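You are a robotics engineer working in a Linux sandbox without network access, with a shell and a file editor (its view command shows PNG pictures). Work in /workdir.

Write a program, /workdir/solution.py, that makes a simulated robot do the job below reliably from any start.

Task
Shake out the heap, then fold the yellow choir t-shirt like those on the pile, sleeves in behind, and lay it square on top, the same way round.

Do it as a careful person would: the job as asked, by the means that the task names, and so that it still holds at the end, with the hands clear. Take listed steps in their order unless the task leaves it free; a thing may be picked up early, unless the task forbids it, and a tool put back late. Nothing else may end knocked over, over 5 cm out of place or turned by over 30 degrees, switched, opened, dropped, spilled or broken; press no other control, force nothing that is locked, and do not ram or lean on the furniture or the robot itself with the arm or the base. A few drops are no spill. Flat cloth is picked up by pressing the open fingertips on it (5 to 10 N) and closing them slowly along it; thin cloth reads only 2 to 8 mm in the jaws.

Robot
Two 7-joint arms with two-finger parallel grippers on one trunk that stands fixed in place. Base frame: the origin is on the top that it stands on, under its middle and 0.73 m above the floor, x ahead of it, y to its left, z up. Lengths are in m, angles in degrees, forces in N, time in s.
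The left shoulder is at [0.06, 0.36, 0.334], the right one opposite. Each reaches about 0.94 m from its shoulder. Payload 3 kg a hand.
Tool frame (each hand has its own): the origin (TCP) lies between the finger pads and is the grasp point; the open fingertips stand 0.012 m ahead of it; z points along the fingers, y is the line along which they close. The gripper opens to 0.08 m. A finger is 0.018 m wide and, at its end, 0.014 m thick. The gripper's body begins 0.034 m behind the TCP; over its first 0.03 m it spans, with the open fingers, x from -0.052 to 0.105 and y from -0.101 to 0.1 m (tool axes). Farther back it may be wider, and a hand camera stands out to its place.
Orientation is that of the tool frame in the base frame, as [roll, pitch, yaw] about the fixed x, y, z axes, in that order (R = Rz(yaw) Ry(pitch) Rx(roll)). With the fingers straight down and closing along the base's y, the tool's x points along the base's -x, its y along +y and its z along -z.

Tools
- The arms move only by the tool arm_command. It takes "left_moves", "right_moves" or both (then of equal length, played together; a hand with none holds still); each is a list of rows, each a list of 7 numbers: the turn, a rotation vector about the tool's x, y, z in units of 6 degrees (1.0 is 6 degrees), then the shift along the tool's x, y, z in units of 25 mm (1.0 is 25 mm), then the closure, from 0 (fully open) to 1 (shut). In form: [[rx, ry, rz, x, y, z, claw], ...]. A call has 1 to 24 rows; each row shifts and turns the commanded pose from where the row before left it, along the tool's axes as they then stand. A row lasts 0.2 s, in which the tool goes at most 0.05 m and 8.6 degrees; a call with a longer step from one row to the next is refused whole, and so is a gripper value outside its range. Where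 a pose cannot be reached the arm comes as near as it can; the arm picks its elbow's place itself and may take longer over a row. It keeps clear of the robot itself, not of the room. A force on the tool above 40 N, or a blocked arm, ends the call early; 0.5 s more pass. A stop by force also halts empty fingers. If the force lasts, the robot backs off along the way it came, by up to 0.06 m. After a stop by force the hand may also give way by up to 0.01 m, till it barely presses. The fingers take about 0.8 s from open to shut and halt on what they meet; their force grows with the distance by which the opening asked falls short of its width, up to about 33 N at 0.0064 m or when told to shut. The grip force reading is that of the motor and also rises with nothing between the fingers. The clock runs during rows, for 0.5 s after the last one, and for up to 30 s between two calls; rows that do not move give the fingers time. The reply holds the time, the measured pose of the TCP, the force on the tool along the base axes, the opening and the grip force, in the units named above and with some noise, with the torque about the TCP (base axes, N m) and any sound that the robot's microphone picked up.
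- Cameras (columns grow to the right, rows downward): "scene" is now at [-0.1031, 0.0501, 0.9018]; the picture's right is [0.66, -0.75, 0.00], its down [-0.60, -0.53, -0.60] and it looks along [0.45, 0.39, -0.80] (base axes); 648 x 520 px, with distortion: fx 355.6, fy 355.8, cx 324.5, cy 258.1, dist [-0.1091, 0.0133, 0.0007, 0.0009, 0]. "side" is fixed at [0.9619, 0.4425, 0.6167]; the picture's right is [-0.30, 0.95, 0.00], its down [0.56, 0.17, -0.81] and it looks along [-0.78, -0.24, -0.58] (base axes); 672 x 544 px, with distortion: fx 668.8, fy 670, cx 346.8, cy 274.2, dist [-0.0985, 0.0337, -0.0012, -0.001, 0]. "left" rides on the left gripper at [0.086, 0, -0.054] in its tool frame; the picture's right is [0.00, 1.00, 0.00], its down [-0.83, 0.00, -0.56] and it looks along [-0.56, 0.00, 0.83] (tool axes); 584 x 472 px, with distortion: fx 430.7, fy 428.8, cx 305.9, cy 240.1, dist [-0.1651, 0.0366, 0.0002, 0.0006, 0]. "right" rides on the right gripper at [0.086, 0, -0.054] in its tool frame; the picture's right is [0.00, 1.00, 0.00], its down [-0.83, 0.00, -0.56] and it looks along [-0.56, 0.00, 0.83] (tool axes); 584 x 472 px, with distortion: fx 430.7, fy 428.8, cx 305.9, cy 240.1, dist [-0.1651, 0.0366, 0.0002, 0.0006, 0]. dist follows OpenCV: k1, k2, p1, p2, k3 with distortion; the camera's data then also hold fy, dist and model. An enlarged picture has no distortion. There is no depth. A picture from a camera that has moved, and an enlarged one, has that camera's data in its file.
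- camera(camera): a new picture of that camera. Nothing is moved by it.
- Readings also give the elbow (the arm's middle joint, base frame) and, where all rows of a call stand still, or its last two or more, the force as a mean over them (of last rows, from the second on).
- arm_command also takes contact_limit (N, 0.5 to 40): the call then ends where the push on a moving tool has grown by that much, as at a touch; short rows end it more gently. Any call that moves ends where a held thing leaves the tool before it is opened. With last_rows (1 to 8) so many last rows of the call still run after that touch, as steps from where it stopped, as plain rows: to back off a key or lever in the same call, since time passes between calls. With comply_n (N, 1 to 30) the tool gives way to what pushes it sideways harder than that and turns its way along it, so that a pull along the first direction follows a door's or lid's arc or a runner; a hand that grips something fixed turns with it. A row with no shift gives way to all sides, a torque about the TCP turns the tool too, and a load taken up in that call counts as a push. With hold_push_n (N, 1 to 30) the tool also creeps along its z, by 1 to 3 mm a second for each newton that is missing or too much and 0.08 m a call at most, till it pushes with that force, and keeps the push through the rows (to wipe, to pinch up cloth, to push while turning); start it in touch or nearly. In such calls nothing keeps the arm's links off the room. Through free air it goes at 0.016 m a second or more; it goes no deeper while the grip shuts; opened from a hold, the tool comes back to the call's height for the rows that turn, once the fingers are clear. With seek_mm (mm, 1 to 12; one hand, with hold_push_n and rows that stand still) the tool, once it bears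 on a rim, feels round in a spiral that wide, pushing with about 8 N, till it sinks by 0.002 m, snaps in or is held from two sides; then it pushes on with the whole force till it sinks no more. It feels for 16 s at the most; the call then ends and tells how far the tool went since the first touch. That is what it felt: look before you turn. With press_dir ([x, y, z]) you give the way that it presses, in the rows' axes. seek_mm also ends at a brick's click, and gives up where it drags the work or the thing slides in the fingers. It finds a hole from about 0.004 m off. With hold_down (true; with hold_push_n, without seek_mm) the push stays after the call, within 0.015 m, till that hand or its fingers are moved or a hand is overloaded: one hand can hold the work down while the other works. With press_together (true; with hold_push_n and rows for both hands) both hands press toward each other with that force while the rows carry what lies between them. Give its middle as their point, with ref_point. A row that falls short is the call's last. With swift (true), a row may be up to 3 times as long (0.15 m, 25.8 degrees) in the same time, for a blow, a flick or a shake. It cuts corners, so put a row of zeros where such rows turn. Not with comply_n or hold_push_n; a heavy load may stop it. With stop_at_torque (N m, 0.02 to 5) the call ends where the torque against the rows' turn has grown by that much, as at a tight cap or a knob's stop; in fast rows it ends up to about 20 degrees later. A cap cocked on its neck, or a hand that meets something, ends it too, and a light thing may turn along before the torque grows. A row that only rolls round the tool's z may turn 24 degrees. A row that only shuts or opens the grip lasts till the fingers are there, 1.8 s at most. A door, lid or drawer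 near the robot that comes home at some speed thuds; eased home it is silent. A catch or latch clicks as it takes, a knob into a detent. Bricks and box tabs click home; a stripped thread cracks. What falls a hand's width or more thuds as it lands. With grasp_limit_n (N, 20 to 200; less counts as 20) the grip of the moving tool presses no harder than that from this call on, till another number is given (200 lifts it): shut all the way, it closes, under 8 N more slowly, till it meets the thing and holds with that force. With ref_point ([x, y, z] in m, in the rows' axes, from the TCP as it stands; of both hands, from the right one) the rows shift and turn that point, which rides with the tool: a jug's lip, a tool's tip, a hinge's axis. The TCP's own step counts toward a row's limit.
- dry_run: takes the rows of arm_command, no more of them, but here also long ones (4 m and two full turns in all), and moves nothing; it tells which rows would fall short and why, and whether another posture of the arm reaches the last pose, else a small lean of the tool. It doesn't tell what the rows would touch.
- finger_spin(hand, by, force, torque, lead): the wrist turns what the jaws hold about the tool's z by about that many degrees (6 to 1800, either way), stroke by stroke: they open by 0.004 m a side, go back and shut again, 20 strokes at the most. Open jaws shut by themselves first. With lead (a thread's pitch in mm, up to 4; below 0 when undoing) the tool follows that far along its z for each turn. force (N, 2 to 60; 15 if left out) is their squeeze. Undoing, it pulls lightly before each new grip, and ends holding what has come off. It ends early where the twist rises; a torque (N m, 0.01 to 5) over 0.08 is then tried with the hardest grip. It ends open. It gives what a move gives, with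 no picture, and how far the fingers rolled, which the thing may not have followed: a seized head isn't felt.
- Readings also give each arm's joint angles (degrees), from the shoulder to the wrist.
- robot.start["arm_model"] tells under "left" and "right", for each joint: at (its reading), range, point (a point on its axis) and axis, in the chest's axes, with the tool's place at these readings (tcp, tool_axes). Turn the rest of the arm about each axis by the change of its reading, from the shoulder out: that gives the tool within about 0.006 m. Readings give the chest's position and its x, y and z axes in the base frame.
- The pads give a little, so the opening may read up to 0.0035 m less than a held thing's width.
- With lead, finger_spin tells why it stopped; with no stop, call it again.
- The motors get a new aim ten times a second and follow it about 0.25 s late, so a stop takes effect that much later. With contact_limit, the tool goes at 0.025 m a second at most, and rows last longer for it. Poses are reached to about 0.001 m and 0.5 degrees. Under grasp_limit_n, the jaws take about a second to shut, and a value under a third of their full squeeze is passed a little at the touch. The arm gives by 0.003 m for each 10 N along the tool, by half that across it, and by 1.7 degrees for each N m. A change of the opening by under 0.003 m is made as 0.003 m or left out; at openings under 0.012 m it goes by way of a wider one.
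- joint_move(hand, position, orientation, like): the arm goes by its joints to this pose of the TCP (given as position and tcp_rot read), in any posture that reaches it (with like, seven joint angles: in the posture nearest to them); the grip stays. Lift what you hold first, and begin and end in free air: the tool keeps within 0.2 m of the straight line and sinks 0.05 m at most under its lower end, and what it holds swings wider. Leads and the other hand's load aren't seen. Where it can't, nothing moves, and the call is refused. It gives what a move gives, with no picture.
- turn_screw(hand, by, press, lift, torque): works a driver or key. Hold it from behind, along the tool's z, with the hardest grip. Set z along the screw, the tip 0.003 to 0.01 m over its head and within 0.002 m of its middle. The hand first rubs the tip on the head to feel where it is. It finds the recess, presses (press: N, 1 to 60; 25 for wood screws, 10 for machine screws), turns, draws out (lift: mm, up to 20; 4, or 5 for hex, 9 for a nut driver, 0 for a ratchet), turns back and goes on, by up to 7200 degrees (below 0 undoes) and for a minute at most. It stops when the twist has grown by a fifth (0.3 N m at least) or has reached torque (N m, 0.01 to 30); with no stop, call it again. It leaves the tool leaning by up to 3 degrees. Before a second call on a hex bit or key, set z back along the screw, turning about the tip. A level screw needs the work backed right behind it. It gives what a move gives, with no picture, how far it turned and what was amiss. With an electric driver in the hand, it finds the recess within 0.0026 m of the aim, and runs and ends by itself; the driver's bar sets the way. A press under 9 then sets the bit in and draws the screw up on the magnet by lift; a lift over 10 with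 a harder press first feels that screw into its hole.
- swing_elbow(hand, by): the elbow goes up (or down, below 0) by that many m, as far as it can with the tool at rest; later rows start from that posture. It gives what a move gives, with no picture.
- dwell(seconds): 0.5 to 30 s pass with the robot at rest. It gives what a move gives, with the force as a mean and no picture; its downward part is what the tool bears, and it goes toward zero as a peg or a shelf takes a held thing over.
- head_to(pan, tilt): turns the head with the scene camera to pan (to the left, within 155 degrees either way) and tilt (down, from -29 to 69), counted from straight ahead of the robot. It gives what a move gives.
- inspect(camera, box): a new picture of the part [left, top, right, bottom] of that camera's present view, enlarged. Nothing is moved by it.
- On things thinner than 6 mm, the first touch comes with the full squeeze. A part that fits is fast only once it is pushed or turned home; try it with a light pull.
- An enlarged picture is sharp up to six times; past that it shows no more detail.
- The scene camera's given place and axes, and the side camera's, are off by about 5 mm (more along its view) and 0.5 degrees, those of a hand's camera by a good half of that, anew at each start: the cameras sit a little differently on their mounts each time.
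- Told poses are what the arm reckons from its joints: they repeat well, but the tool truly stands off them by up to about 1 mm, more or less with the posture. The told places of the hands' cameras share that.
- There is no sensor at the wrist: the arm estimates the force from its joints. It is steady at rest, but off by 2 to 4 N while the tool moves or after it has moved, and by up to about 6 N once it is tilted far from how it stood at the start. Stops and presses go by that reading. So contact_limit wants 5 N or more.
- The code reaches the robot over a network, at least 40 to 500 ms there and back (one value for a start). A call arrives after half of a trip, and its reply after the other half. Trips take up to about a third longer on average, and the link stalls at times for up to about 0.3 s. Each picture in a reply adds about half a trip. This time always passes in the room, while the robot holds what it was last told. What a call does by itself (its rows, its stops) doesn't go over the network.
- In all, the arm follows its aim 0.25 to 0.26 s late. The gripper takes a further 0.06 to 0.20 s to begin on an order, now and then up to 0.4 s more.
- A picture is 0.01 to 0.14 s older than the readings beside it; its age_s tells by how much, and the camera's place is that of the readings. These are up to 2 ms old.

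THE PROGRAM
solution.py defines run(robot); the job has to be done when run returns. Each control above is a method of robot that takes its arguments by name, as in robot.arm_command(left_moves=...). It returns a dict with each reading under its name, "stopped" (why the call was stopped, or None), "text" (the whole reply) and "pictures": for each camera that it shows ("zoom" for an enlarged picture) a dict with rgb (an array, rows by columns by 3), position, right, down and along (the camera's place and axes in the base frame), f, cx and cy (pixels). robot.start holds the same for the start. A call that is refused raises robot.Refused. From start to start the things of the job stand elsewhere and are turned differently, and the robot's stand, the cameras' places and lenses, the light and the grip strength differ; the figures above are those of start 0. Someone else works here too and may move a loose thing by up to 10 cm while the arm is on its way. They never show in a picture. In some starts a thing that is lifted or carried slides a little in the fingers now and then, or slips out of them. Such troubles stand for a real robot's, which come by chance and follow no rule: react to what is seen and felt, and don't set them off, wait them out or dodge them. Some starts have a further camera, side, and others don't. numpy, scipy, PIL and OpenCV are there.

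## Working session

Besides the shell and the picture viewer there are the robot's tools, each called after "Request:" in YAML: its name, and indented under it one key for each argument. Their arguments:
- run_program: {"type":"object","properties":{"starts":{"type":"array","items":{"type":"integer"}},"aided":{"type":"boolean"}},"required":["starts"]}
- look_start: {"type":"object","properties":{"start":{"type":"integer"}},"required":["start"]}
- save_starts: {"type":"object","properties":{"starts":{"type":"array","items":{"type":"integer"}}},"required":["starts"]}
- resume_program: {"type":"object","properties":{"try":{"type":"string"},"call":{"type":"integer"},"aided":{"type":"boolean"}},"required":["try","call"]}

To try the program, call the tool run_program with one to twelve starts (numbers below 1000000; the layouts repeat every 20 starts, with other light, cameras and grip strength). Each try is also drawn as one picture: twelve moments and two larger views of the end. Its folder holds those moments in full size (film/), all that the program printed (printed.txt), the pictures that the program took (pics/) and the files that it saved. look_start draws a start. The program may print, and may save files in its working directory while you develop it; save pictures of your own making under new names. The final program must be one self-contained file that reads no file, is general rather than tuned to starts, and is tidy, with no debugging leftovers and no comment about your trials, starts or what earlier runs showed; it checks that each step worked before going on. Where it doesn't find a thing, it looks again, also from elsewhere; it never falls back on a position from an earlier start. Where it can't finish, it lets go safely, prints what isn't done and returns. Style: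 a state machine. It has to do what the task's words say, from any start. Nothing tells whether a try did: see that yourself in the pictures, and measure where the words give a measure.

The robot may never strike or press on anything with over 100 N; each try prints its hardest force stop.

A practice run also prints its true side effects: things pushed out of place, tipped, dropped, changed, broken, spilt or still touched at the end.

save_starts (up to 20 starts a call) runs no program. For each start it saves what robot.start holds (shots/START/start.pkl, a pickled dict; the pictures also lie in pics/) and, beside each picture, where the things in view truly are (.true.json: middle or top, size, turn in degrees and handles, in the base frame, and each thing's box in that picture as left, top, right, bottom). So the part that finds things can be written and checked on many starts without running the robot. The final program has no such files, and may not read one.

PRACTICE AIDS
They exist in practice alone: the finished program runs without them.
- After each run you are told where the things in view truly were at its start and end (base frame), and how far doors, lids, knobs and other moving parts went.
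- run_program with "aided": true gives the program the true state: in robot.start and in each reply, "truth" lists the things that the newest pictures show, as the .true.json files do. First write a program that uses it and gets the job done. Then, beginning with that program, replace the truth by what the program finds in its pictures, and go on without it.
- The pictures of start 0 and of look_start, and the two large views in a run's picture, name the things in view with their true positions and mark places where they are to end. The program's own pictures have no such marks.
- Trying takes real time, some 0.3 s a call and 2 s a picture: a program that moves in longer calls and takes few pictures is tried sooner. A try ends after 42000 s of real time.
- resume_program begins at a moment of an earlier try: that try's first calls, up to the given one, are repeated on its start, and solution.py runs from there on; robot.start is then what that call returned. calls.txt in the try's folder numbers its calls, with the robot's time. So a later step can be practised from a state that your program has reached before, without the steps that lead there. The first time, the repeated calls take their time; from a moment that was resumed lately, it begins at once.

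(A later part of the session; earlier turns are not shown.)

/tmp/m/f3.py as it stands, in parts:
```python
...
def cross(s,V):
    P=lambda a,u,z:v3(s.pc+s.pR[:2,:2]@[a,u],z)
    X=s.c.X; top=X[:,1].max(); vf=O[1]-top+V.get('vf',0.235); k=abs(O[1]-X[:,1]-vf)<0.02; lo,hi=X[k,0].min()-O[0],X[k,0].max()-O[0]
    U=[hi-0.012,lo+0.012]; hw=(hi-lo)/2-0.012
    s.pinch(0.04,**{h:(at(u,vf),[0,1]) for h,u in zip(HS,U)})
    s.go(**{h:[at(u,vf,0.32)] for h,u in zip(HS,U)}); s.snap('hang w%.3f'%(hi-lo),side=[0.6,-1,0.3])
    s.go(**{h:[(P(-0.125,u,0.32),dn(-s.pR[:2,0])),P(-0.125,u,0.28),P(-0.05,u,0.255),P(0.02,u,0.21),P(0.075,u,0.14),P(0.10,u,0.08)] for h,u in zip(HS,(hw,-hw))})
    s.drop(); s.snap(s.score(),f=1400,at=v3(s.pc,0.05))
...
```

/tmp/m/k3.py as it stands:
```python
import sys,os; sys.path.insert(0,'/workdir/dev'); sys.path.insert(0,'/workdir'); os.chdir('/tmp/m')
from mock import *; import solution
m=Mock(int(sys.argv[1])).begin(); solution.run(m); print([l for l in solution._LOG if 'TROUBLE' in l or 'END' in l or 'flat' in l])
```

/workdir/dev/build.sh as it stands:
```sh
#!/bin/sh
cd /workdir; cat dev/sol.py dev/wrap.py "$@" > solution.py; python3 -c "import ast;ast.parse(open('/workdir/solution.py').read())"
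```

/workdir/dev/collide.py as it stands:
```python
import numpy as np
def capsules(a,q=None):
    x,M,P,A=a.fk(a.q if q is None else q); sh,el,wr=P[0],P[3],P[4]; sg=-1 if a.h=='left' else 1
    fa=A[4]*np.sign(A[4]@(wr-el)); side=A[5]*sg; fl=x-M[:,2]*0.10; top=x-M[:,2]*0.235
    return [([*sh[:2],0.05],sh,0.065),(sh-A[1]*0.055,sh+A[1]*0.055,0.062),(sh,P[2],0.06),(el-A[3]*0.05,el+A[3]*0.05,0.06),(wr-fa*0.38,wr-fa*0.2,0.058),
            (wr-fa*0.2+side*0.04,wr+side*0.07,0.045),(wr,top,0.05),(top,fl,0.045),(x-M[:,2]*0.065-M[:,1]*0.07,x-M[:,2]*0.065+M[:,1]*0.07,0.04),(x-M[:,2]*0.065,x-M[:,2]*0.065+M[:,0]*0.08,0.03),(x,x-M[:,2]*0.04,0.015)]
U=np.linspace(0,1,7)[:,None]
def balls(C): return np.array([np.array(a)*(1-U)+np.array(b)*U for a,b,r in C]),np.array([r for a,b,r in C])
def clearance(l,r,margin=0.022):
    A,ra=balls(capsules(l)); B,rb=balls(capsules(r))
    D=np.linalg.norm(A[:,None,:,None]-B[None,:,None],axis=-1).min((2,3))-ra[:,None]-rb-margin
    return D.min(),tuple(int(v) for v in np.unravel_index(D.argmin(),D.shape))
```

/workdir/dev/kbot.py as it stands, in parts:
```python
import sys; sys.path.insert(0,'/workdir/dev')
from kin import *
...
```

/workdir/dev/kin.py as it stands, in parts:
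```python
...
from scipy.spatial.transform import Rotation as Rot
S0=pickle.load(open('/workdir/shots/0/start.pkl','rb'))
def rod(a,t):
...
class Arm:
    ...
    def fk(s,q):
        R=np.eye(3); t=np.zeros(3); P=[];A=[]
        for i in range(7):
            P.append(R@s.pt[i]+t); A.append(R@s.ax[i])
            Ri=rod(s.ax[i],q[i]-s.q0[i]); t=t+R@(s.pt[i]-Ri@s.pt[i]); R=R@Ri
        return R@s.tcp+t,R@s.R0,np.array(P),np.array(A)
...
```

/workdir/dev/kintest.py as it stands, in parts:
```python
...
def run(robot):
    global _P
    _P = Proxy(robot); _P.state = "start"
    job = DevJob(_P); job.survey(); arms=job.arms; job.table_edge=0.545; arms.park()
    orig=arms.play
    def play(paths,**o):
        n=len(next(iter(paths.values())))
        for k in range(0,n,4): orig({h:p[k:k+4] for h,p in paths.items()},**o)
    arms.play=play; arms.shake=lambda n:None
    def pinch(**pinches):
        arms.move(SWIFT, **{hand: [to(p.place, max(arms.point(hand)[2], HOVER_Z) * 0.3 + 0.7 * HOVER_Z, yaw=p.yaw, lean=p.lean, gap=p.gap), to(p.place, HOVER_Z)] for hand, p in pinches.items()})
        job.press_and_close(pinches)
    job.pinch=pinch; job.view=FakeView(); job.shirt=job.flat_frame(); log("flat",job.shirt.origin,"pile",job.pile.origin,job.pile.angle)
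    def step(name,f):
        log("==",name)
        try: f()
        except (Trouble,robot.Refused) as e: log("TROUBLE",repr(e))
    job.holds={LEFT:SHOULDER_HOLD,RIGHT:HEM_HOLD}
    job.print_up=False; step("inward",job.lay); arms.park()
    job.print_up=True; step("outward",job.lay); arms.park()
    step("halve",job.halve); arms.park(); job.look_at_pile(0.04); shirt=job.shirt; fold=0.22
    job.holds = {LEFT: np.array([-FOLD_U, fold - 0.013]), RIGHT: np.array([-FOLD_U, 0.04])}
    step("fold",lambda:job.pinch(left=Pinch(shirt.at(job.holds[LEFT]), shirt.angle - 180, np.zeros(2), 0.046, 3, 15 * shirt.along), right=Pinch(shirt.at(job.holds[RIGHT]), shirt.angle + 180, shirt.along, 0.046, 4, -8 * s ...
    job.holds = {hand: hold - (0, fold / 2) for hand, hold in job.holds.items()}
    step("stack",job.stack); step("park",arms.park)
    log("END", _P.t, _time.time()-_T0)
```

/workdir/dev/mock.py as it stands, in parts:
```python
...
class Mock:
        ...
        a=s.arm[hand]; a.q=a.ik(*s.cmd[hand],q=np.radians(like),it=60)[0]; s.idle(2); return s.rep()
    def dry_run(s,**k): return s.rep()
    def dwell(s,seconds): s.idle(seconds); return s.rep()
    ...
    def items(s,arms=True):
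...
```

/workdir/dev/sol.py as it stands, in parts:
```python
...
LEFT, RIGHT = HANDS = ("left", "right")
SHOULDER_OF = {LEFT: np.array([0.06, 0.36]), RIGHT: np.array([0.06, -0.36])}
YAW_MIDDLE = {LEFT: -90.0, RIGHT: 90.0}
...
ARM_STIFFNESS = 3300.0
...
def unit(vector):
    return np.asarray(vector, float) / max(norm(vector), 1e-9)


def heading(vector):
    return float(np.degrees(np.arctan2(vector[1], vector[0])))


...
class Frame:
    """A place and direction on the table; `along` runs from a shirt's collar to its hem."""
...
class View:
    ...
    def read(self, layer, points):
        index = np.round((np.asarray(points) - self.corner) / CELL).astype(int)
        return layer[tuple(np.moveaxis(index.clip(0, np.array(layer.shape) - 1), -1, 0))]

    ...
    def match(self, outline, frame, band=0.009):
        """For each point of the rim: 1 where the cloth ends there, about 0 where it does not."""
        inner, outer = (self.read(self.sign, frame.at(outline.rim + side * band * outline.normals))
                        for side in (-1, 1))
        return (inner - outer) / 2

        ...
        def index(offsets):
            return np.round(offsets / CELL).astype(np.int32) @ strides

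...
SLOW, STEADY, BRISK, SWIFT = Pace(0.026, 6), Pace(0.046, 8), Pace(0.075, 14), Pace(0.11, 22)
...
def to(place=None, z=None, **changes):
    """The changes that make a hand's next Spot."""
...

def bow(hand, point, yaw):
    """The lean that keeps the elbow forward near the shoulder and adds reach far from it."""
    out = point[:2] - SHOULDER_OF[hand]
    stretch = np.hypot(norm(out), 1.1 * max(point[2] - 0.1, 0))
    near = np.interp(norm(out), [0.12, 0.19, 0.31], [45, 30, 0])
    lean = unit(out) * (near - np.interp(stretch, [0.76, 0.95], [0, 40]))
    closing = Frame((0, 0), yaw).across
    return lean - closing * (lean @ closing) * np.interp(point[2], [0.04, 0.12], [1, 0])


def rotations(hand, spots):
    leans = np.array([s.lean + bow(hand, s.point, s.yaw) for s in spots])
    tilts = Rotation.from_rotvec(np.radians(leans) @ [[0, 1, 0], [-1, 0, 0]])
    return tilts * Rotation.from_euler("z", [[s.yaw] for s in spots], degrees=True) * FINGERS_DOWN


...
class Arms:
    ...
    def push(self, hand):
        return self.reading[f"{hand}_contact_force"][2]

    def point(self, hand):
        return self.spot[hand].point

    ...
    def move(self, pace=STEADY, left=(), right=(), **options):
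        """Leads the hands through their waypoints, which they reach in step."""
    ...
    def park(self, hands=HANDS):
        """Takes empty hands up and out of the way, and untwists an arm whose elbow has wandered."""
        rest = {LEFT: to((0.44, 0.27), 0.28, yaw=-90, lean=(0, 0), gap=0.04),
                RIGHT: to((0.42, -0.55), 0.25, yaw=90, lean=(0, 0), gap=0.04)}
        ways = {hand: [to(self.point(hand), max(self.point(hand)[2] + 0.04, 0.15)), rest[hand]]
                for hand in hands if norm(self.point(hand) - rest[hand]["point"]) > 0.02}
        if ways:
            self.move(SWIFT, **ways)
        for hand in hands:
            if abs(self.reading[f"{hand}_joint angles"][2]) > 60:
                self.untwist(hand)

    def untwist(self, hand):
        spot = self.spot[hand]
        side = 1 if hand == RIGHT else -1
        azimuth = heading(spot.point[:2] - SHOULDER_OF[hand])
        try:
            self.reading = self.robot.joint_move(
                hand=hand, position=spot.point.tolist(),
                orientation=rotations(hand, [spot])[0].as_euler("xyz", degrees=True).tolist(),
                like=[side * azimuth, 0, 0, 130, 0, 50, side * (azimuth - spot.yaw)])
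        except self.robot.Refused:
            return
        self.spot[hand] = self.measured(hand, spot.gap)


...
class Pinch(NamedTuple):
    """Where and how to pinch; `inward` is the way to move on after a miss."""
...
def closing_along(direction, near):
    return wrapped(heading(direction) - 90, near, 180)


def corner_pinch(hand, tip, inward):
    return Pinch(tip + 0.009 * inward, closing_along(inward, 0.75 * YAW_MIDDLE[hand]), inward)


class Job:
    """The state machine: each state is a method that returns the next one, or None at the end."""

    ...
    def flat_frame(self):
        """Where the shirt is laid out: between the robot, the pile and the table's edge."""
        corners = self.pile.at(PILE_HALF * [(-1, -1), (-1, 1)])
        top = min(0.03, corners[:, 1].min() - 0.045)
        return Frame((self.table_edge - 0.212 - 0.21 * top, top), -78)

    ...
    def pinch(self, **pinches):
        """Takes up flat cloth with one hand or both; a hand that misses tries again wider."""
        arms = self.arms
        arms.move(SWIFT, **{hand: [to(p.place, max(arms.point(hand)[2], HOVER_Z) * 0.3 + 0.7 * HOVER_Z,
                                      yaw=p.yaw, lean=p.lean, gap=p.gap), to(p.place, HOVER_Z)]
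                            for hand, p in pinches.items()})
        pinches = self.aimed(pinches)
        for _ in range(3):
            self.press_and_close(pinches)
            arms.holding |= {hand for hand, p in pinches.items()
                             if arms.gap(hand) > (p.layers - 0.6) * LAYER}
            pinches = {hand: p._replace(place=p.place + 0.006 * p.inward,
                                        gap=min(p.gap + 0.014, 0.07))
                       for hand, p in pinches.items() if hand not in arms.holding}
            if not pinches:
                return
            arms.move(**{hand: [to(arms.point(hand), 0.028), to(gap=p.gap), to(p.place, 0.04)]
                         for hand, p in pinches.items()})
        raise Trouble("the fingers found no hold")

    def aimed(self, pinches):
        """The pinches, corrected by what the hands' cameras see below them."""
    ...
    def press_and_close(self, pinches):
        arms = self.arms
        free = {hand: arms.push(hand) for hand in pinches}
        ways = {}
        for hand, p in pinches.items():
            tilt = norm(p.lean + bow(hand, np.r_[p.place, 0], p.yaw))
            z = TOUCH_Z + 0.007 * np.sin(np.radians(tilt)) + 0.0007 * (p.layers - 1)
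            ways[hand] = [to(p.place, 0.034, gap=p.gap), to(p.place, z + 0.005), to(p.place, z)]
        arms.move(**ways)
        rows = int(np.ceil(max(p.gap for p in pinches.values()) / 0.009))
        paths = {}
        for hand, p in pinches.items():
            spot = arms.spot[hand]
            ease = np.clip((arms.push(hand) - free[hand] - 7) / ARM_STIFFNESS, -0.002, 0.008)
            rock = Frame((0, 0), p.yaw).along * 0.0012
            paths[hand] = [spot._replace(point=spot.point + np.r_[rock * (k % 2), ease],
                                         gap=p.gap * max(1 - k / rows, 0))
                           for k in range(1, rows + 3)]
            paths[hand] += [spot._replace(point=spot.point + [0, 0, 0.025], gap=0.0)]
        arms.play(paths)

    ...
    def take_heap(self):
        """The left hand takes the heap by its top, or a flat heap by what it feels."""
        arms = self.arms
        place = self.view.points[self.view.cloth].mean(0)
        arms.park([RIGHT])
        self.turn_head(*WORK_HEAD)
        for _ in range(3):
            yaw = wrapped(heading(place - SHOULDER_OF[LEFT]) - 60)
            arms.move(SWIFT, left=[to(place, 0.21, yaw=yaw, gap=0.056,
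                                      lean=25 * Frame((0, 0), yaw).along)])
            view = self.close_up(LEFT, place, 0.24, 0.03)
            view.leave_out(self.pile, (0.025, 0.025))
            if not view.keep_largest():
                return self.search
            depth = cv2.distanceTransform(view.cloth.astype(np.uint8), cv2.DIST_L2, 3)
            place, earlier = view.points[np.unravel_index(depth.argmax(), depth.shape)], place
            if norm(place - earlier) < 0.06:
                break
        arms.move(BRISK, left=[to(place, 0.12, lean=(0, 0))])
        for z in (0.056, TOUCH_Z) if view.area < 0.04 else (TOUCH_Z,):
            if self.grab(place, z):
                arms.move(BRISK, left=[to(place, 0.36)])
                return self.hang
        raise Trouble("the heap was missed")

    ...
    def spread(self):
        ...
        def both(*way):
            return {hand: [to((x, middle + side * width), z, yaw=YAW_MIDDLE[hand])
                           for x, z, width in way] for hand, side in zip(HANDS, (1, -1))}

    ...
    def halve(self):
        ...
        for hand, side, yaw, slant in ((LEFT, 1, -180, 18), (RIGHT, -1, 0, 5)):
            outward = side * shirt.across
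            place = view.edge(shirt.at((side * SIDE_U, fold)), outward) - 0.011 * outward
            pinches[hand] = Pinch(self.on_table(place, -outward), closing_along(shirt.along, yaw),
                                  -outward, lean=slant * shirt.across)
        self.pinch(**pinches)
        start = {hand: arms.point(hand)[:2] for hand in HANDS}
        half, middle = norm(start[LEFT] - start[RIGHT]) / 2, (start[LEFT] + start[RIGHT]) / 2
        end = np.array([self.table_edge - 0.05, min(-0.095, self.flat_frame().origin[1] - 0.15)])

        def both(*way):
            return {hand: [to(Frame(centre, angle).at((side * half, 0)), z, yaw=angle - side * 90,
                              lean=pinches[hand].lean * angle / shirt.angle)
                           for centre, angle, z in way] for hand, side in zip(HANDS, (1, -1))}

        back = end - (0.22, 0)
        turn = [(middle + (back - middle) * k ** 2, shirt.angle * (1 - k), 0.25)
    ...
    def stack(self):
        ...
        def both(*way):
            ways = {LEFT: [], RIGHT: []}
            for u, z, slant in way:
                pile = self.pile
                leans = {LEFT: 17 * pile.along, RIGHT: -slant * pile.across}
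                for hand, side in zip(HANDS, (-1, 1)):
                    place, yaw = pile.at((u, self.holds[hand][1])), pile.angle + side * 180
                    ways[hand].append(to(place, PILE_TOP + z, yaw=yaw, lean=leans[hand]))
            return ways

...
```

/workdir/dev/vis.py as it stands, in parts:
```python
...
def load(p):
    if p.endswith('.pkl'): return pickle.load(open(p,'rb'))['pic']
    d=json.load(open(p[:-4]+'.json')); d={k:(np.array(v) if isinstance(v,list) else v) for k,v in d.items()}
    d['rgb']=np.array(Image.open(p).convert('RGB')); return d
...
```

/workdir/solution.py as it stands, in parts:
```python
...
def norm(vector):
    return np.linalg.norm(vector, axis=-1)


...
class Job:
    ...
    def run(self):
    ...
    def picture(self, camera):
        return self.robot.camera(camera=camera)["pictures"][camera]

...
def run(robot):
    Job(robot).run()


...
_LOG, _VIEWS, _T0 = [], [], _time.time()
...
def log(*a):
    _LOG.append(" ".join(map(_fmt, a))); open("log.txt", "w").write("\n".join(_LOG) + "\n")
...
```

```bash
cd /workdir/dev; cat > /tmp/m/k4.py <<'EOF'
import sys,os,pickle,re; sys.path.insert(0,'/workdir/dev'); os.chdir('/tmp/m')
import kbot,kin,importlib.util
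from kbot import *
sp=importlib.util.spec_from_file_location('s9','/workdir/runs/009_start0/solution.py'); sol=importlib.util.module_from_spec(sp); sp.loader.exec_module(sol)
S=pickle.load(open('/workdir/shots/0/start.pkl','rb'))
def ik(s,p,R,q=None,it=30,null=0,W=np.ones(7),rw=0.3,lam=1e-4,G=None):
    q=s.q.copy()
    for k in range(it):
        x,M,P,A=s.fk(q); e=np.r_[p-x,rw*Rot.from_matrix(R@M.T).as_rotvec()]; J=np.vstack([np.cross(A,x-P).T,rw*A.T])
        Jw=J*W; Ji=Jw.T@np.linalg.inv(Jw@Jw.T+lam*np.eye(6)); dq=W*(Ji@e)
        if G is not None and k<2: dq+=(np.eye(7)-np.linalg.pinv(J)@J)@G(s,q)
        m=np.abs(dq).max()
        if m>0.1: dq*=0.1/m
        q=np.clip(q+dq,s.lim[:,0],s.lim[:,1])
        if k>2 and np.abs(e).max()<1e-4: break
    x,M,P,A=s.fk(q); return q,np.linalg.norm(p-x),0,P
class B(KBot):
    def __init__(s): super().__init__(); s.start=dict(s.start,pictures=S['pictures']); s.seq=[]
    def rep(s):
        r=super().rep(); r.update({h+'_elbow':a.fk(a.q)[2][3] for h,a in s.arm.items()}); return r
    def camera(s,camera): return dict(s.rep(),pictures=S['pictures'])
    def joint_move(s,hand,like,**k):
        a=s.arm[hand]; a.q=np.radians(like); a.q=a.ik(*s.cmd[hand])[0]; return s.rep()
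def seq(L):
    return ' '.join('/'.join(dict(re.findall(r'\| ([lr])\d.*?q3=(-?\d+)',l)).get(h,'') for h in 'lr') for l in L if l.startswith('  #'))
print(seq(open('/workdir/runs/009_start0/log.txt')))
mid=lambda s:s.lim.mean(1)
for name,kw in (('minnorm',{}),('mid',dict(G=lambda s,q:0.01*(mid(s)-q))),('q0',dict(G=lambda s,q:0.01*(s.q0-q)))):
    kin.Arm.ik=lambda s,p,R,**k:ik(s,p,R,**kw); sol._LOG.clear(); sol.run(B()); print(name,'\n',seq(sol._LOG))
EOF
python3 /tmp/m/k4.py
```

```text
-10/-40 9/-21 13/-17 8/-21 7/-20 6/-20 6/-18 8/-11 7/19 7/19 -10/-111 -18/-109 /-14 1/-2 5/2 13/-1 21/-8 21/-6 14/-3 8/-2 5/-1 4/-1 2/-10 -7/-15 6/26 11/43 9/32 9/32 10/42 10/40 7/25 5/14 11/10 10/8 3/5 3/3 3/3 0/-6 -8/-14 18/ 23/-38 25/-45 23/-42 23/-41 23/-42 24/-44 29/-38 31/-25 31/-26 22/-31 19/-40 15/-55 13/-46 17/-44 19/-43 19/-43 21/-50 20/-39 19/-51
minnorm 
 -9/-41 9/-21 13/-18 7/-23 6/-23 5/-20 6/-19 7/-14 7/18 7/18 -10/7 -18/6 1/16 4/19 12/12 22/5 21/10 15/17 8/21 5/14 5/14 2/18 -5/11 7/51 11/74 10/129 10/130 10/117 11/53 7/39 5/28 10/23 10/24 4/19 3/14 3/14 -0/15 -6/7 20/ 25/20 27/34 24/154 24/154 24/154 25/149 29/19 31/13 30/21 22/27 20/32 17/37 15/42 19/50 21/54 21/54 24/62 23/40 23/32
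mid 
 -8/-40 11/-20 15/-17 10/-19 9/-18 8/-14 9/-12 10/-8 9/42 9/42 -5/23 -13/22 7/26 11/28 19/16 29/7 31/10 26/15 17/18 13/12 12/12 14/13 6/6 19/46 21/68 20/41 21/39 22/56 26/48 24/33 23/21 27/15 29/13 18/9 15/7 15/7 19/1 12/-7 38/ 43/4 41/16 36/23 35/23 35/23 35/22 41/6 42/3 45/8 34/11 29/12 23/15 19/26 23/36 24/-10 24/-19 28/-19 25/-14 23/-26
q0 
 -9/-41 10/-23 14/-19 9/-25 8/-25 8/-20 10/-17 11/-10 10/31 11/31 -3/13 -11/11 8/16 12/18 20/8 30/-3 32/-4 28/-3 19/-3 14/-2 14/-1 17/-11 8/-17 21/24 23/41 22/30 23/29 24/37 29/33 27/17 26/5 30/-2 32/-8 20/-9 17/-7 17/-6 23/-25 15/-33 41/ 46/-21 44/-15 38/-8 37/-7 36/-7 37/-23 42/-20 43/-15 46/-15 34/-18 30/-23 24/-25 20/-15 24/-12 25/-18 25/-22 29/-22 27/-16 25/-29
```

```bash
cd /workdir/dev; python3 - <<'EOF'
s=open('sol.py').read()
def rep(a,b):
    global s
    assert s.count(a)==1,(s.count(a),a); s=s.replace(a,b)
rep("np.interp(point[2], [0.04, 0.12], [1, 0])","np.interp(point[2], [0.022, 0.04], [1, 0])")
rep('''        for hand in hands:
            if abs(self.reading[f"{hand}_joint angles"][2]) > 60:
                self.untwist(hand)

    def untwist(self, hand):
        spot = self.spot[hand]
''','''        for hand in hands:
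            self.untwist(hand)

    def untwist(self, hand):
        """Brings an elbow that has wandered sideways back over its arm, away from the furniture."""
        if -30 < self.reading[f"{hand}_joint angles"][2] < 50:
            return
        spot = self.spot[hand]
''')
rep('''"""Takes empty hands up and out of the way, and untwists an arm whose elbow has wandered."""''','''"""Takes empty hands up and out of the way."""''')
rep("like=[side * azimuth, 0, 0, 130, 0, 50, side * (azimuth - spot.yaw)])","like=[side * azimuth, shoulder, 0, elbow, 0, wrist, side * (azimuth - spot.yaw)])")
rep('''        if -30 < self.reading[f"{hand}_joint angles"][2] < 50:
            return
''','''        _, shoulder, twist, elbow, _, wrist, _ = self.reading[f"{hand}_joint angles"]
        if -30 < twist < 50:
            return
''')
rep('''        pinches = self.aimed(pinches)
''','''        for hand in pinches:
            arms.untwist(hand)
        pinches = self.aimed(pinches)
''')
rep("np.clip((arms.push(hand) - free[hand] - 7) / ARM_STIFFNESS, -0.002, 0.008)","np.clip((arms.push(hand) - free[hand] - 8) / ARM_STIFFNESS, 0, 0.008)")
rep("self.flat_frame().origin[1] - 0.15)","self.flat_frame().origin[1] - 0.135)")
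rep('''                              15 * shirt.along),''','''                              24 * shirt.along),''')
rep('''shirt.along, 0.046, 4,
                               -8 * shirt.along))''','''shirt.along, 0.046, 4))''')
rep("leans = {LEFT: 17 * pile.along,","leans = {LEFT: 20 * pile.along,")
rep('''def corner_pinch(hand, tip, inward):
    return Pinch(tip + 0.009 * inward, closing_along(inward, 0.75 * YAW_MIDDLE[hand]), inward)''','''def corner_pinch(hand, tip, inward):
    """Near the shoulder the wrist has to lean outward, so the fingers close across that way."""
    out = tip - SHOULDER_OF[hand]
    if norm(out) < 0.29:
        return Pinch(tip + 0.013 * inward, heading(out), inward)
    return Pinch(tip + 0.009 * inward, closing_along(inward, 0.75 * YAW_MIDDLE[hand]), inward)''')
open('sol.py','w').write(s)
w=open('wrap.py').read()
w=w.replace("""e{rep[h+'_elbow'][0]:.2f} q3={rep[h+'_joint angles'][2]:.0f}\"""","""e{rep[h+'_elbow'][0]:.2f},{rep[h+'_elbow'][1]:.2f} q3={rep[h+'_joint angles'][2]:.0f}\"""")
w=w.replace('if name in ("arm_command", "joint_move"):','_Q.append((s.n, name, k, {a: b for a, b in rep.items() if a not in ("pictures", "truth")})); _pickle.dump(_Q, open("calls.pkl", "wb"))\n            if name in ("arm_command", "joint_move", "swing_elbow"):').replace("_LOG, _VIEWS, _T0 = [], [],","_Q, _LOG, _VIEWS, _T0 = [], [], [],")
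open('wrap.py','w').write(w)
k=open('kintest.py').read()
k=k.replace("        job.press_and_close(pinches)","""        for hand in pinches:
            if SWING and not -30 < arms.reading[hand+'_joint angles'][2] < 50: arms.reading=_P.swing_elbow(hand=hand,by=0.2); log(arms.reading['text'][:200].replace(chr(10),' '))
            arms.untwist(hand)
        job.press_and_close(pinches)""").replace("15 * shirt.along","24 * shirt.along").replace(", 4, -8 * shirt.along",", 4")
k=k.replace("    orig=arms.play","    SWING=job.pile.origin[1]>0.2\n    orig=arms.play").replace("range(0,n,4): orig({h:p[k:k+4]","range(0,n,6): orig({h:p[k:k+6]")
open('kintest.py','w').write(k)
n=open('kin.py').read()
a=n.index("    def ik(")
n=n[:a]+'''    def ik(s,p,R,q=None,it=30,null=0):
        q=(s.q if q is None else q).copy()
        for k in range(it):
            x,M,P,A=s.fk(q); e=np.r_[p-x,0.3*Rot.from_matrix(R@M.T).as_rotvec()]; J=np.vstack([np.cross(A,x-P).T,0.3*A.T]); w=np.ones(7)
            if np.abs(e).max()<1e-4: break
            for _ in range(3):
                Jw=J*w; dq=w*(Jw.T@np.linalg.solve(Jw@Jw.T+1e-4*np.eye(6),e))
                bad=((q+dq>s.lim[:,1])|(q+dq<s.lim[:,0]))&(w>0.5)
                if not bad.any(): break
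                w[bad]=0.01
            m=np.abs(dq).max()
            if m>0.1: dq*=0.1/m
            q=np.clip(q+dq,s.lim[:,0],s.lim[:,1])
        x,M,P,A=s.fk(q)
        return q,np.linalg.norm(p-x),np.degrees(Rot.from_matrix(R@M.T).magnitude()),P
'''
open('kin.py','w').write(n)
EOF
./build.sh dev/kintest.py; sed -i 's/    def dry_run/    def swing_elbow(s,**k): return s.rep()\n    def dry_run/' mock.py; (python3 /tmp/m/k3.py 10 | tail -20 &  python3 /tmp/m/k3.py 5 | tail -20; wait)
```

```text
   !! t=74.2 reach right [ 0.317 -0.171  0.214] 0.015 1.5 [-134.   35.  163.  174.    1.   28.  -99.]
['flat [0.335, -0.01] pile [0.338, 0.166] -22.0', 'END 80.5 57.142']Traceback (most recent call last):
  File "/tmp/m/k3.py", line 3, in <module>
    m=Mock(int(sys.argv[1])).begin(); solution.run(m); print([l for l in solution._LOG if 'TROUBLE' in l or 'END' in l or 'flat' in l])
                                      ~~~~~~~~~~~~^^^
  File "/workdir/solution.py", line 1098, in run
    step("halve",job.halve); arms.park(); job.look_at_pile(0.04); shirt=job.shirt; fold=0.22
    ~~~~^^^^^^^^^^^^^^^^^^^
  File "/workdir/solution.py", line 1093, in step
    try: f()
         ~^^
  File "/workdir/solution.py", line 879, in halve
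    self.pinch(**pinches)
    ~~~~~~~~~~^^^^^^^^^^^
  File "/workdir/solution.py", line 1089, in pinch
    job.press_and_close(pinches)
    ~~~~~~~~~~~~~~~~~~~^^^^^^^^^
  File "/workdir/solution.py", line 624, in press_and_close
    arms.play(paths)
    ~~~~~~~~~^^^^^^^
  File "/workdir/solution.py", line 1082, in play
    for k in range(0,n,6): orig({h:p[k:k+6] for h,p in paths.items()},**o)
                           ~~~~^^^^^^^^^^^^^^^^^^^^^^^^^^^^^^^^^^^^^^^^^^^
  File "/workdir/solution.py", line 378, in play
    self.reading = self.robot.arm_command(**moves, **options)
                   ~~~~~~~~~~~~~~~~~~~~~~^^^^^^^^^^^^^^^^^^^^
  File "/workdir/solution.py", line 1018, in call
    rep = getattr(s.r, name)(**k); s.n += 1; s.t = rep.get("time_s", s.t)
  File "/workdir/dev/mock.py", line 102, in arm_command
    for r in rows: assert (np.linalg.norm(r[:3])*6<=8.6*k+1e-6 or np.linalg.norm(r[:2])<1e-6 and abs(r[2])<=4) and np.linalg.norm(r[3:6])*0.025<=0.05*k+1e-6 and 0<=r[6]<=1,r
                          ^^^^^^^^^^^^^^^^^^^^^^^^^^^^^^^^^^^^^^^^^^^^^^^^^^^^^^^^^^^^^^^^^^^^^^^^^^^^^^^^^^^^^^^^^^^^^^^^^^^^^^^^^^^^^^^^^^^^^^^^^^^^^^^^^^^^^^^^^^^^^^^^^
AssertionError: [1.6820683705209063, 0.010766417548773182, 0.3565222294947145, 0.4056801981723066, 0.0006513757585033114, -0.9140148535557282, 1.0]
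```

```bash
cd /workdir/dev; python3 - <<'EOF'
s=open('sol.py').read()
def rep(a,b,n=1):
    global s
    assert s.count(a)==n,(s.count(a),a); s=s.replace(a,b)
a=s.index("def bow("); b=s.index("def rotations(")
s=s[:a]+'''def bow(hand, point):
    """The lean that keeps the wrist clear of its own shoulder, and adds reach far from it."""
    out = point[:2] - SHOULDER_OF[hand]
    stretch = np.hypot(norm(out), 1.1 * max(point[2] - 0.1, 0))
    near = np.interp(norm(out), [0.12, 0.19, 0.31], [45, 30, 0])
    return unit(out) * (near - np.interp(stretch, [0.76, 0.95], [0, 40]))


def levelled(hand, place, yaw, lean=(0.0, 0.0)):
    """The lean with which both fingertips meet the table together."""
    closing = Frame((0, 0), yaw).across
    return lean - closing * ((lean + bow(hand, np.r_[place, 0])) @ closing)


'''+s[b:]
rep("bow(hand, s.point, s.yaw)","bow(hand, s.point)")
rep("bow(hand, point, yaw)","bow(hand, point)")
rep('''            tilt = norm(p.lean + bow(hand, np.r_[p.place, 0], p.yaw))
''','''            lean = levelled(hand, p.place, p.yaw, p.lean)
            tilt = norm(lean + bow(hand, np.r_[p.place, 0]))
''')
rep("[to(p.place, 0.034, gap=p.gap), to(p.place, z + 0.005), to(p.place, z)]","[to(p.place, 0.034, gap=p.gap, lean=lean), to(p.place, z + 0.005),\n                          to(p.place, z)]")
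rep("to((x, middle + side * width), z, yaw=YAW_MIDDLE[hand])","to((x, middle + side * width), z, yaw=YAW_MIDDLE[hand], lean=(0, 0))")
rep("        arms.move(BRISK, left=[to(place, 0.12, lean=(0, 0))])","        arms.move(BRISK, left=[to(place, 0.12, lean=levelled(LEFT, place, yaw))])")
rep("ways = {hand: [to(self.point(hand), max(self.point(hand)[2] + 0.04, 0.15)), rest[hand]]","ways = {hand: [to(self.point(hand), max(self.point(hand)[2] + 0.04, 0.15)), rest[hand]]")
open('sol.py','w').write(s)
EOF
./build.sh dev/kintest.py; (python3 /tmp/m/k3.py 10 | tail -20 &  python3 /tmp/m/k3.py 5 | tail -20; wait)
```

```text
   !! t=60.7 elbow right [-0.142 -0.374  0.59 ]
['flat [0.335, -0.01] pile [0.338, 0.166] -22.0', 'END 80.2 52.972']
['flat [0.327, 0.03] pile [0.297, 0.229] 2.5', 'END 80.1 57.092']
```

Request:
run_program:
  starts: [10,5,0,2,13,16]
  aided: true

```text
start 10: the program ran to its end; ended at 88 s after 46 calls; force stops 0; side effects: none; picture: runs/012_start10/film.png
truly, at the start (base frame, m): yellow choir t-shirt middle [0.43, 0.476, 0.033], its own corners (two of the hem, then the upper outer ends) [[0.365, 0.473, 0.002], [0.42, 0.471, 0.001], [0.458, 0.378, 0.001], [0.373, 0.554, 0.006]], the middle of its top edge [0.512, 0.47, 0.002], 20% lying open; folded choir t-shirt middle [0.298, 0.225, 0.037], turned 93.0 degrees; folded choir t-shirt middle [0.294, 0.222, 0.016], turned 92.0 degrees; shirt board middle [0.298, 0.224, 0.003], turned 92.0 degrees
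truly, at the end (base frame, m): yellow choir t-shirt middle [0.43, 0.476, 0.033], its own corners (two of the hem, then the upper outer ends) [[0.365, 0.473, 0.002], [0.42, 0.471, 0.001], [0.458, 0.378, 0.001], [0.373, 0.554, 0.006]], the middle of its top edge [0.512, 0.47, 0.002], 20% lying open; folded choir t-shirt middle [0.298, 0.224, 0.037], turned 93.0 degrees; folded choir t-shirt middle [0.294, 0.222, 0.016], turned 92.0 degrees; shirt board middle [0.298, 0.224, 0.003], turned 92.0 degrees

start 5: the program ran to its end; ended at 104 s after 47 calls; force stops 0; side effects: none; picture: runs/012_start5/film.png
truly, at the start (base frame, m): yellow choir t-shirt middle [0.428, 0.459, 0.03], its own corners (two of the hem, then the upper outer ends) [[0.417, 0.428, 0.002], [0.406, 0.486, 0.002], [0.417, 0.571, 0.001], [0.477, 0.424, 0.001]], the middle of its top edge [0.434, 0.477, 0.051], 19% lying open; folded choir t-shirt middle [0.333, 0.164, 0.037], turned 68.0 degrees; folded choir t-shirt middle [0.333, 0.161, 0.016], turned 67.0 degrees
truly, at the end (base frame, m): yellow choir t-shirt middle [0.428, 0.459, 0.03], its own corners (two of the hem, then the upper outer ends) [[0.417, 0.428, 0.002], [0.406, 0.486, 0.002], [0.417, 0.571, 0.001], [0.477, 0.424, 0.001]], the middle of its top edge [0.434, 0.477, 0.051], 19% lying open; folded choir t-shirt middle [0.332, 0.165, 0.037], turned 68.0 degrees; folded choir t-shirt middle [0.333, 0.161, 0.016], turned 67.0 degrees; shirt board middle [0.333, 0.163, 0.003], turned 67.0 degrees

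start 0: the program ran to its end; ended at 88 s after 46 calls; force stops 0; side effects: none; picture: runs/012_start0/film.png
truly, at the start (base frame, m): yellow choir t-shirt middle [0.422, 0.481, 0.03], its own corners (two of the hem, then the upper outer ends) [[0.432, 0.512, 0.002], [0.444, 0.454, 0.002], [0.433, 0.37, 0.001], [0.373, 0.517, 0.001]], the middle of its top edge [0.415, 0.463, 0.052], 20% lying open; folded choir t-shirt middle [0.306, 0.203, 0.037], turned 95.0 degrees; folded choir t-shirt middle [0.303, 0.199, 0.016], turned 93.0 degrees; shirt board middle [0.307, 0.202, 0.003], turned 94.0 degrees
truly, at the end (base frame, m): yellow choir t-shirt middle [0.422, 0.481, 0.03], its own corners (two of the hem, then the upper outer ends) [[0.432, 0.512, 0.002], [0.444, 0.454, 0.002], [0.433, 0.37, 0.001], [0.373, 0.517, 0.001]], the middle of its top edge [0.415, 0.463, 0.052], 20% lying open; folded choir t-shirt middle [0.307, 0.203, 0.037], turned 95.0 degrees; folded choir t-shirt middle [0.303, 0.199, 0.016], turned 93.0 degrees; shirt board middle [0.307, 0.202, 0.003], turned 94.0 degrees

start 2: the program ran to its end; ended at 83 s after 46 calls; force stops 0; side effects: none; picture: runs/012_start2/film.png
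truly, at the start (base frame, m): yellow choir t-shirt middle [0.428, 0.459, 0.03], its own corners (two of the hem, then the upper outer ends) [[0.418, 0.428, 0.002], [0.406, 0.486, 0.002], [0.417, 0.57, 0.001], [0.477, 0.423, 0.001]], the middle of its top edge [0.435, 0.477, 0.052], 19% lying open; folded choir t-shirt middle [0.319, 0.236, 0.037], turned 85.0 degrees; folded choir t-shirt middle [0.318, 0.239, 0.016], turned 84.0 degrees; shirt board middle [0.32, 0.235, 0.003], turned 84.0 degrees
truly, at the end (base frame, m): yellow choir t-shirt middle [0.428, 0.459, 0.03], its own corners (two of the hem, then the upper outer ends) [[0.418, 0.428, 0.002], [0.406, 0.486, 0.002], [0.417, 0.57, 0.001], [0.477, 0.423, 0.001]], the middle of its top edge [0.435, 0.477, 0.052], 19% lying open; folded choir t-shirt middle [0.319, 0.236, 0.037], turned 85.0 degrees; folded choir t-shirt middle [0.318, 0.239, 0.016], turned 84.0 degrees; shirt board middle [0.32, 0.235, 0.003], turned 84.0 degrees

start 13: the program ran to its end; ended at 96 s after 46 calls; force stops 0; side effects: none; picture: runs/012_start13/film.png
truly, at the start (base frame, m): yellow choir t-shirt middle [0.428, 0.459, 0.03], its own corners (two of the hem, then the upper outer ends) [[0.418, 0.428, 0.002], [0.406, 0.486, 0.002], [0.417, 0.57, 0.001], [0.477, 0.423, 0.001]], the middle of its top edge [0.435, 0.477, 0.051], 19% lying open; folded choir t-shirt middle [0.319, 0.182, 0.037], turned 68.0 degrees; folded choir t-shirt middle [0.319, 0.178, 0.016], turned 67.0 degrees; shirt board middle [0.319, 0.18, 0.003], turned 67.0 degrees
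truly, at the end (base frame, m): yellow choir t-shirt middle [0.428, 0.459, 0.03], its own corners (two of the hem, then the upper outer ends) [[0.418, 0.428, 0.002], [0.406, 0.486, 0.002], [0.417, 0.57, 0.001], [0.477, 0.423, 0.001]], the middle of its top edge [0.435, 0.477, 0.051], 19% lying open; folded choir t-shirt middle [0.319, 0.182, 0.037], turned 68.0 degrees; folded choir t-shirt middle [0.319, 0.178, 0.016], turned 67.0 degrees; shirt board middle [0.319, 0.18, 0.003], turned 67.0 degrees

start 16: the program ran to its end; ended at 82 s after 48 calls; force stops 0; side effects: none; picture: runs/012_start16/film.png
truly, at the start (base frame, m): yellow choir t-shirt middle [0.43, 0.476, 0.033], its own corners (two of the hem, then the upper outer ends) [[0.364, 0.473, 0.002], [0.42, 0.471, 0.001], [0.458, 0.378, 0.001], [0.372, 0.554, 0.006]], the middle of its top edge [0.512, 0.47, 0.002], 20% lying open; folded choir t-shirt middle [0.326, 0.176, 0.037], turned 78.0 degrees; folded choir t-shirt middle [0.325, 0.18, 0.016], turned 77.0 degrees; shirt board middle [0.326, 0.175, 0.003], turned 78.0 degrees
truly, at the end (base frame, m): yellow choir t-shirt middle [0.43, 0.476, 0.033], its own corners (two of the hem, then the upper outer ends) [[0.364, 0.473, 0.002], [0.42, 0.471, 0.001], [0.458, 0.378, 0.001], [0.372, 0.554, 0.006]], the middle of its top edge [0.512, 0.47, 0.002], 20% lying open; folded choir t-shirt middle [0.326, 0.176, 0.037], turned 78.0 degrees; folded choir t-shirt middle [0.325, 0.18, 0.016], turned 77.0 degrees; shirt board middle [0.326, 0.175, 0.003], turned 78.0 degrees
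```

```bash
cd /workdir/dev; cat > elb.py <<'EOF'
import sys,glob,re
for f in sorted(glob.glob(f'/workdir/runs/{sys.argv[1]}_start*/log.txt')):
    out=[];t0=0
    for l in open(f):
        if l.startswith('=='): out.append('\n   '+l[3:].split()[0]+':')
        m=re.match(r'  #(\d+) t=(\S+) r=\S+ (\w)',l)
        if m:
            q={h:(x,y,v) for h,x,y,v in re.findall(r'\| ([lr])\d.*? e(\S+?),(\S+) q3=(-?\d+)',l)}; t=float(m[2]); r=q.get('r')
            out.append((m[3] if m[3]!='a' else '')+f"{q['l'][2] if 'l' in q else ''}/{r[2] if r else ''}"+(f"[{r[0]},{r[1]}]" if r and (float(r[0])<-0.1 or float(r[1])<-0.49 and float(r[0])<0.1) else '')+(f"({t-t0:.0f}s)" if t-t0>3.4 or m[3]!='a' else '')+('!' if 'reach' in l else '')); t0=t
    print(f[14:25],' '.join(out))
EOF
python3 elb.py 012; grep -h -i -v "^  #\|^==\|fit\|flat\|END" ../runs/012_start0/log.txt | cut -c1-250
```

```text
012_start0/ -10/-40 j/-2(2s) 
   inward: 13/11 7/16 6/14 7/13 7/14 7/14 -18/6 
   outward: 5/19 16/10 20/11 11/22 4/14 4/14 -7/9 
   halve: 9/73 s/34(2s)! 9/27 10/27 10/33 10/27 6/10 11/5 4/0 3/0 3/0 -7/-21 19/ 
   fold: 26/-6 24/2 24/2 25/-0 
   stack: 31/-6 31/-6 24/2 21/3 16/3 11/13 17/-4 18/-21 17/-21 20/-22 
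   park: 20/-21 20/-28
012_start10 2/-39 j/-2(2s) 
   inward: 24/11 18/16 15/16 16/14 15/16 15/16 -4/6 
   outward: 18/19 29/10 36/10 28/22 15/14 15/14 8/8 
   halve: 23/74 s/39(2s)! 21/30 21/30 22/38 26/30 23/13 29/8 18/3 14/2 14/2 11/-17 36/ 
   fold: 39/1 36/-0 36/-0 37/0 
   stack: 44/2 43/1 42/13 39/15 36/18 11/32 17/53 18/54 18/54 20/56 
   park: 19/20 20/18
012_start13 8/-39 j/-2(2s) 
   inward: 34/10 28/15 24/13 24/11 22/12 22/12 3/8 
   outward: 27/19 38/8 45/9 31/22 21/13 21/13 19/9 
   halve: 32/70 j/7(3s) 29/6 29/6 30/6 35/5 33/-13 39/-18 24/-20 21/-15 21/-14 18/-47 j/-7(2s) 48/ 
   fold: 49/7(4s) 45/6 45/6 46/7 
   stack: 54/8 54/7[-0.11,-0.41] 84/30 115/41 110/62 92/18 69/24 68/24 68/24 80/16 
   park: 106/121[0.09,-0.59](5s)!
012_start16 5/-48 j/-8(2s) 
   inward: 27/6 22/10 18/9 18/8 17/9 17/9 -2/-1 
   outward: 21/13 31/5 38/4 29/14 17/9 17/9 12/1 
   halve: 26/63 j/10(2s) 24/8 24/8 25/8 28/7 25/-10 31/-16 19/-19 16/-14 16/-14 11/-46 j/-8(2s) 39/ 
   fold: 44/9 40/-0 40/-0 41/4 
   stack: 48/11 48/10[-0.11,-0.41] 63/29 57/32 52/41 52/28 46/26 45/25 45/25 54/40 
   park: 51/121[-0.06,-0.59] 47/112[-0.04,-0.56] j/-1(4s)
012_start2/ 3/-49 j/-8(2s) 
   inward: 25/7 20/11 16/10 17/9 15/10 15/9 -3/-1 
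   outward: 20/13 30/6[-0.11,-0.31] 37/6 29/15 16/10 16/10 9/2 
   halve: 23/66 s/47(1s)! 22/35 22/35 22/46 26/36[-0.12,-0.32] 23/18 30/15 17/9 15/7 15/7 11/-9 34/ 
   fold: 40/6 37/-1 37/-1 38/2 
   stack: 45/10 45/9 49/24 40/29 37/35 36/28 38/28 37/28 37/28 44/40 
   park: 44/34 43/35
012_start5/ 3/-32 j/-2(2s) 
   inward: 27/8 21/14 17/12 18/10 17/12 17/12 -2/8 
   outward: 22/18 32/7 37/7 24/20 17/12 17/12 9/8 
   halve: 25/68 j/6(3s) 23/5 23/5 24/4 27/3 24/-14 30/-19 16/-22 14/-16 14/-15 8/-47 j/-8(2s) 36/ 
   fold: 40/6(4s) 38/8 38/8 38/9 
   stack: 42/7 44/6[-0.11,-0.41] 60/31[-0.11,-0.41] 53/42 51/62 12/163(4s) 17/138 17/134 17/134 20/133 
   park: 14/37(4s) 12/40
time_s: 37.7 left_position: [0.5165, -0.1529, 0.11] left_tcp_rot: [180.0, 18.1, 12.0] left_contact_force: [0.3, 0.8, -0.2] left_ft_torque: [0.23, -0.05, -0.12] left_finger_gap: 0.034 left_grasp_force:
```

```bash
cd /workdir/dev; cat >> collide.py <<'EOF'
def own(a):
    A,r=balls(capsules(a)); D=np.linalg.norm(A[:2,None,:,None]-A[None,5:,None],axis=-1).min((2,3))-r[:2,None]-r[5:]
    return D.min(),tuple(int(v) for v in np.unravel_index(D.argmin(),D.shape))
def room(a):
    x,M,P,A=a.fk(a.q); E=np.array([P[3]+A[3]*0.05,P[3]-A[3]*0.05,P[2],P[2]*0.3+P[0]*0.7]); sh=np.linalg.norm(np.maximum(np.maximum([-0.3,-1.5,0.45]-E,E-[-0.06,-0.69,0.62]),0),axis=1).min()-0.06
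    return E[:,0].min()+0.25-0.06,sh
EOF
cat > replay.py <<'EOF'
import sys,glob,pickle; sys.path.insert(0,'/workdir/dev')
from kin import *; import collide
for f in sorted(glob.glob(f'/workdir/runs/{sys.argv[1]}_start*/calls.pkl')):
    Q=pickle.load(open(f,'rb')); A={h:Arm(h) for h in('left','right')}; prev=None; print(f[14:26]); ok=[9,9,9]
    for n,name,k,r in Q:
        if 'left_joint angles' not in r: continue
        if prev and name=='arm_command':
            for h,a in A.items(): a.q=np.radians(prev[h+'_joint angles'])
            cmd={h:list(a.fk(a.q)[:2]) for h,a in A.items()}; M={h:k[h+'_moves'] for h in A if h+'_moves' in k}; cl=(9,);ow={h:(9,) for h in A}; lim=9
            for j in range(len(next(iter(M.values())))):
                for h,rows in M.items():
                    w=np.array(rows[j]); p,R=cmd[h]; cmd[h]=[p+R@w[3:6]*0.025,R@Rot.from_rotvec(np.radians(w[:3]*6)).as_matrix()]; A[h].q=A[h].ik(*cmd[h])[0]; ow[h]=min(ow[h],collide.own(A[h]))
                cl=min(cl,collide.clearance(A['left'],A['right']))
            dev={h:round(r[h+'_joint angles'][2]-np.degrees(a.q[2])) for h,a in A.items()}
            if max(map(abs,dev.values()))>6 or 'reach' in r['text']: print('  ',n,'dev',dev,'clear %.3f'%cl[0],cl[1],'own',{h:(round(v[0],3),v[1:]) for h,v in ow.items() if v[0]<0.12},np.round(r['right_position'],2),[np.degrees(a.q).round().astype(int).tolist() for h,a in A.items() if abs(dev[h])>6],'!'*('reach' in r['text']))
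            else: ok=np.minimum(ok,[cl[0],ow['left'][0],ow['right'][0]])
        prev=r
    print('   least without deviation',ok.round(3))
EOF
python3 replay.py 012 | sed 's/np.float64//g'
```

```text
012_start0/c
   45 dev {'left': 2, 'right': -11} clear 0.018 (8, 9) own {'right': ((0.108), ((0, 1),))} [ 0.37 -0.36  0.23] [[5, -35, -10, 167, 3, 49, -122]] 
   least without deviation [0.016 0.167 0.064]
012_start10/
   40 dev {'left': -23, 'right': 2} clear 0.015 (1, 8) own {} [0.22 0.27 0.19] [[-21, -15, 35, 153, 15, 60, -176]] 
   least without deviation [0.016 0.162 0.061]
012_start13/
   46 dev {'left': -12, 'right': 185} clear 0.016 (8, 9) own {'right': ((0.006), ((1, 0),))} [ 0.3  -0.14  0.21] [[-94, 37, 118, 147, -35, 64, -71], [53, -70, -64, 165, -54, 71, -72]] !
   least without deviation [-0.007  0.166  0.07 ]
012_start16/
   least without deviation [0.018 0.164 0.027]
012_start2/c
   45 dev {'left': 1, 'right': -99} clear 0.016 (8, 9) own {'right': ((0.068), ((1, 0),))} [ 0.37 -0.35  0.23] [[-142, 46, 133, 167, -30, 52, -94]] 
   least without deviation [0.016 0.161 0.056]
012_start5/c
   41 dev {'left': -37, 'right': -1} clear 0.014 (1, 5) own {} [0.26 0.24 0.19] [[-24, -1, 50, 140, 3, 61, -177]] 
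   42 dev {'left': 0, 'right': -15} clear 0.019 (8, 9) own {} [0.23 0.15 0.09] [[-72, -29, 152, 126, 128, 5, -199]] 
   46 dev {'left': 0, 'right': -87} clear 0.018 (8, 9) own {'right': ((0.045), ((1, 1),))} [ 0.36 -0.36  0.23] [[-103, 26, 124, 171, 96, -23, -187]] 
   least without deviation [0.01  0.172 0.065]
```

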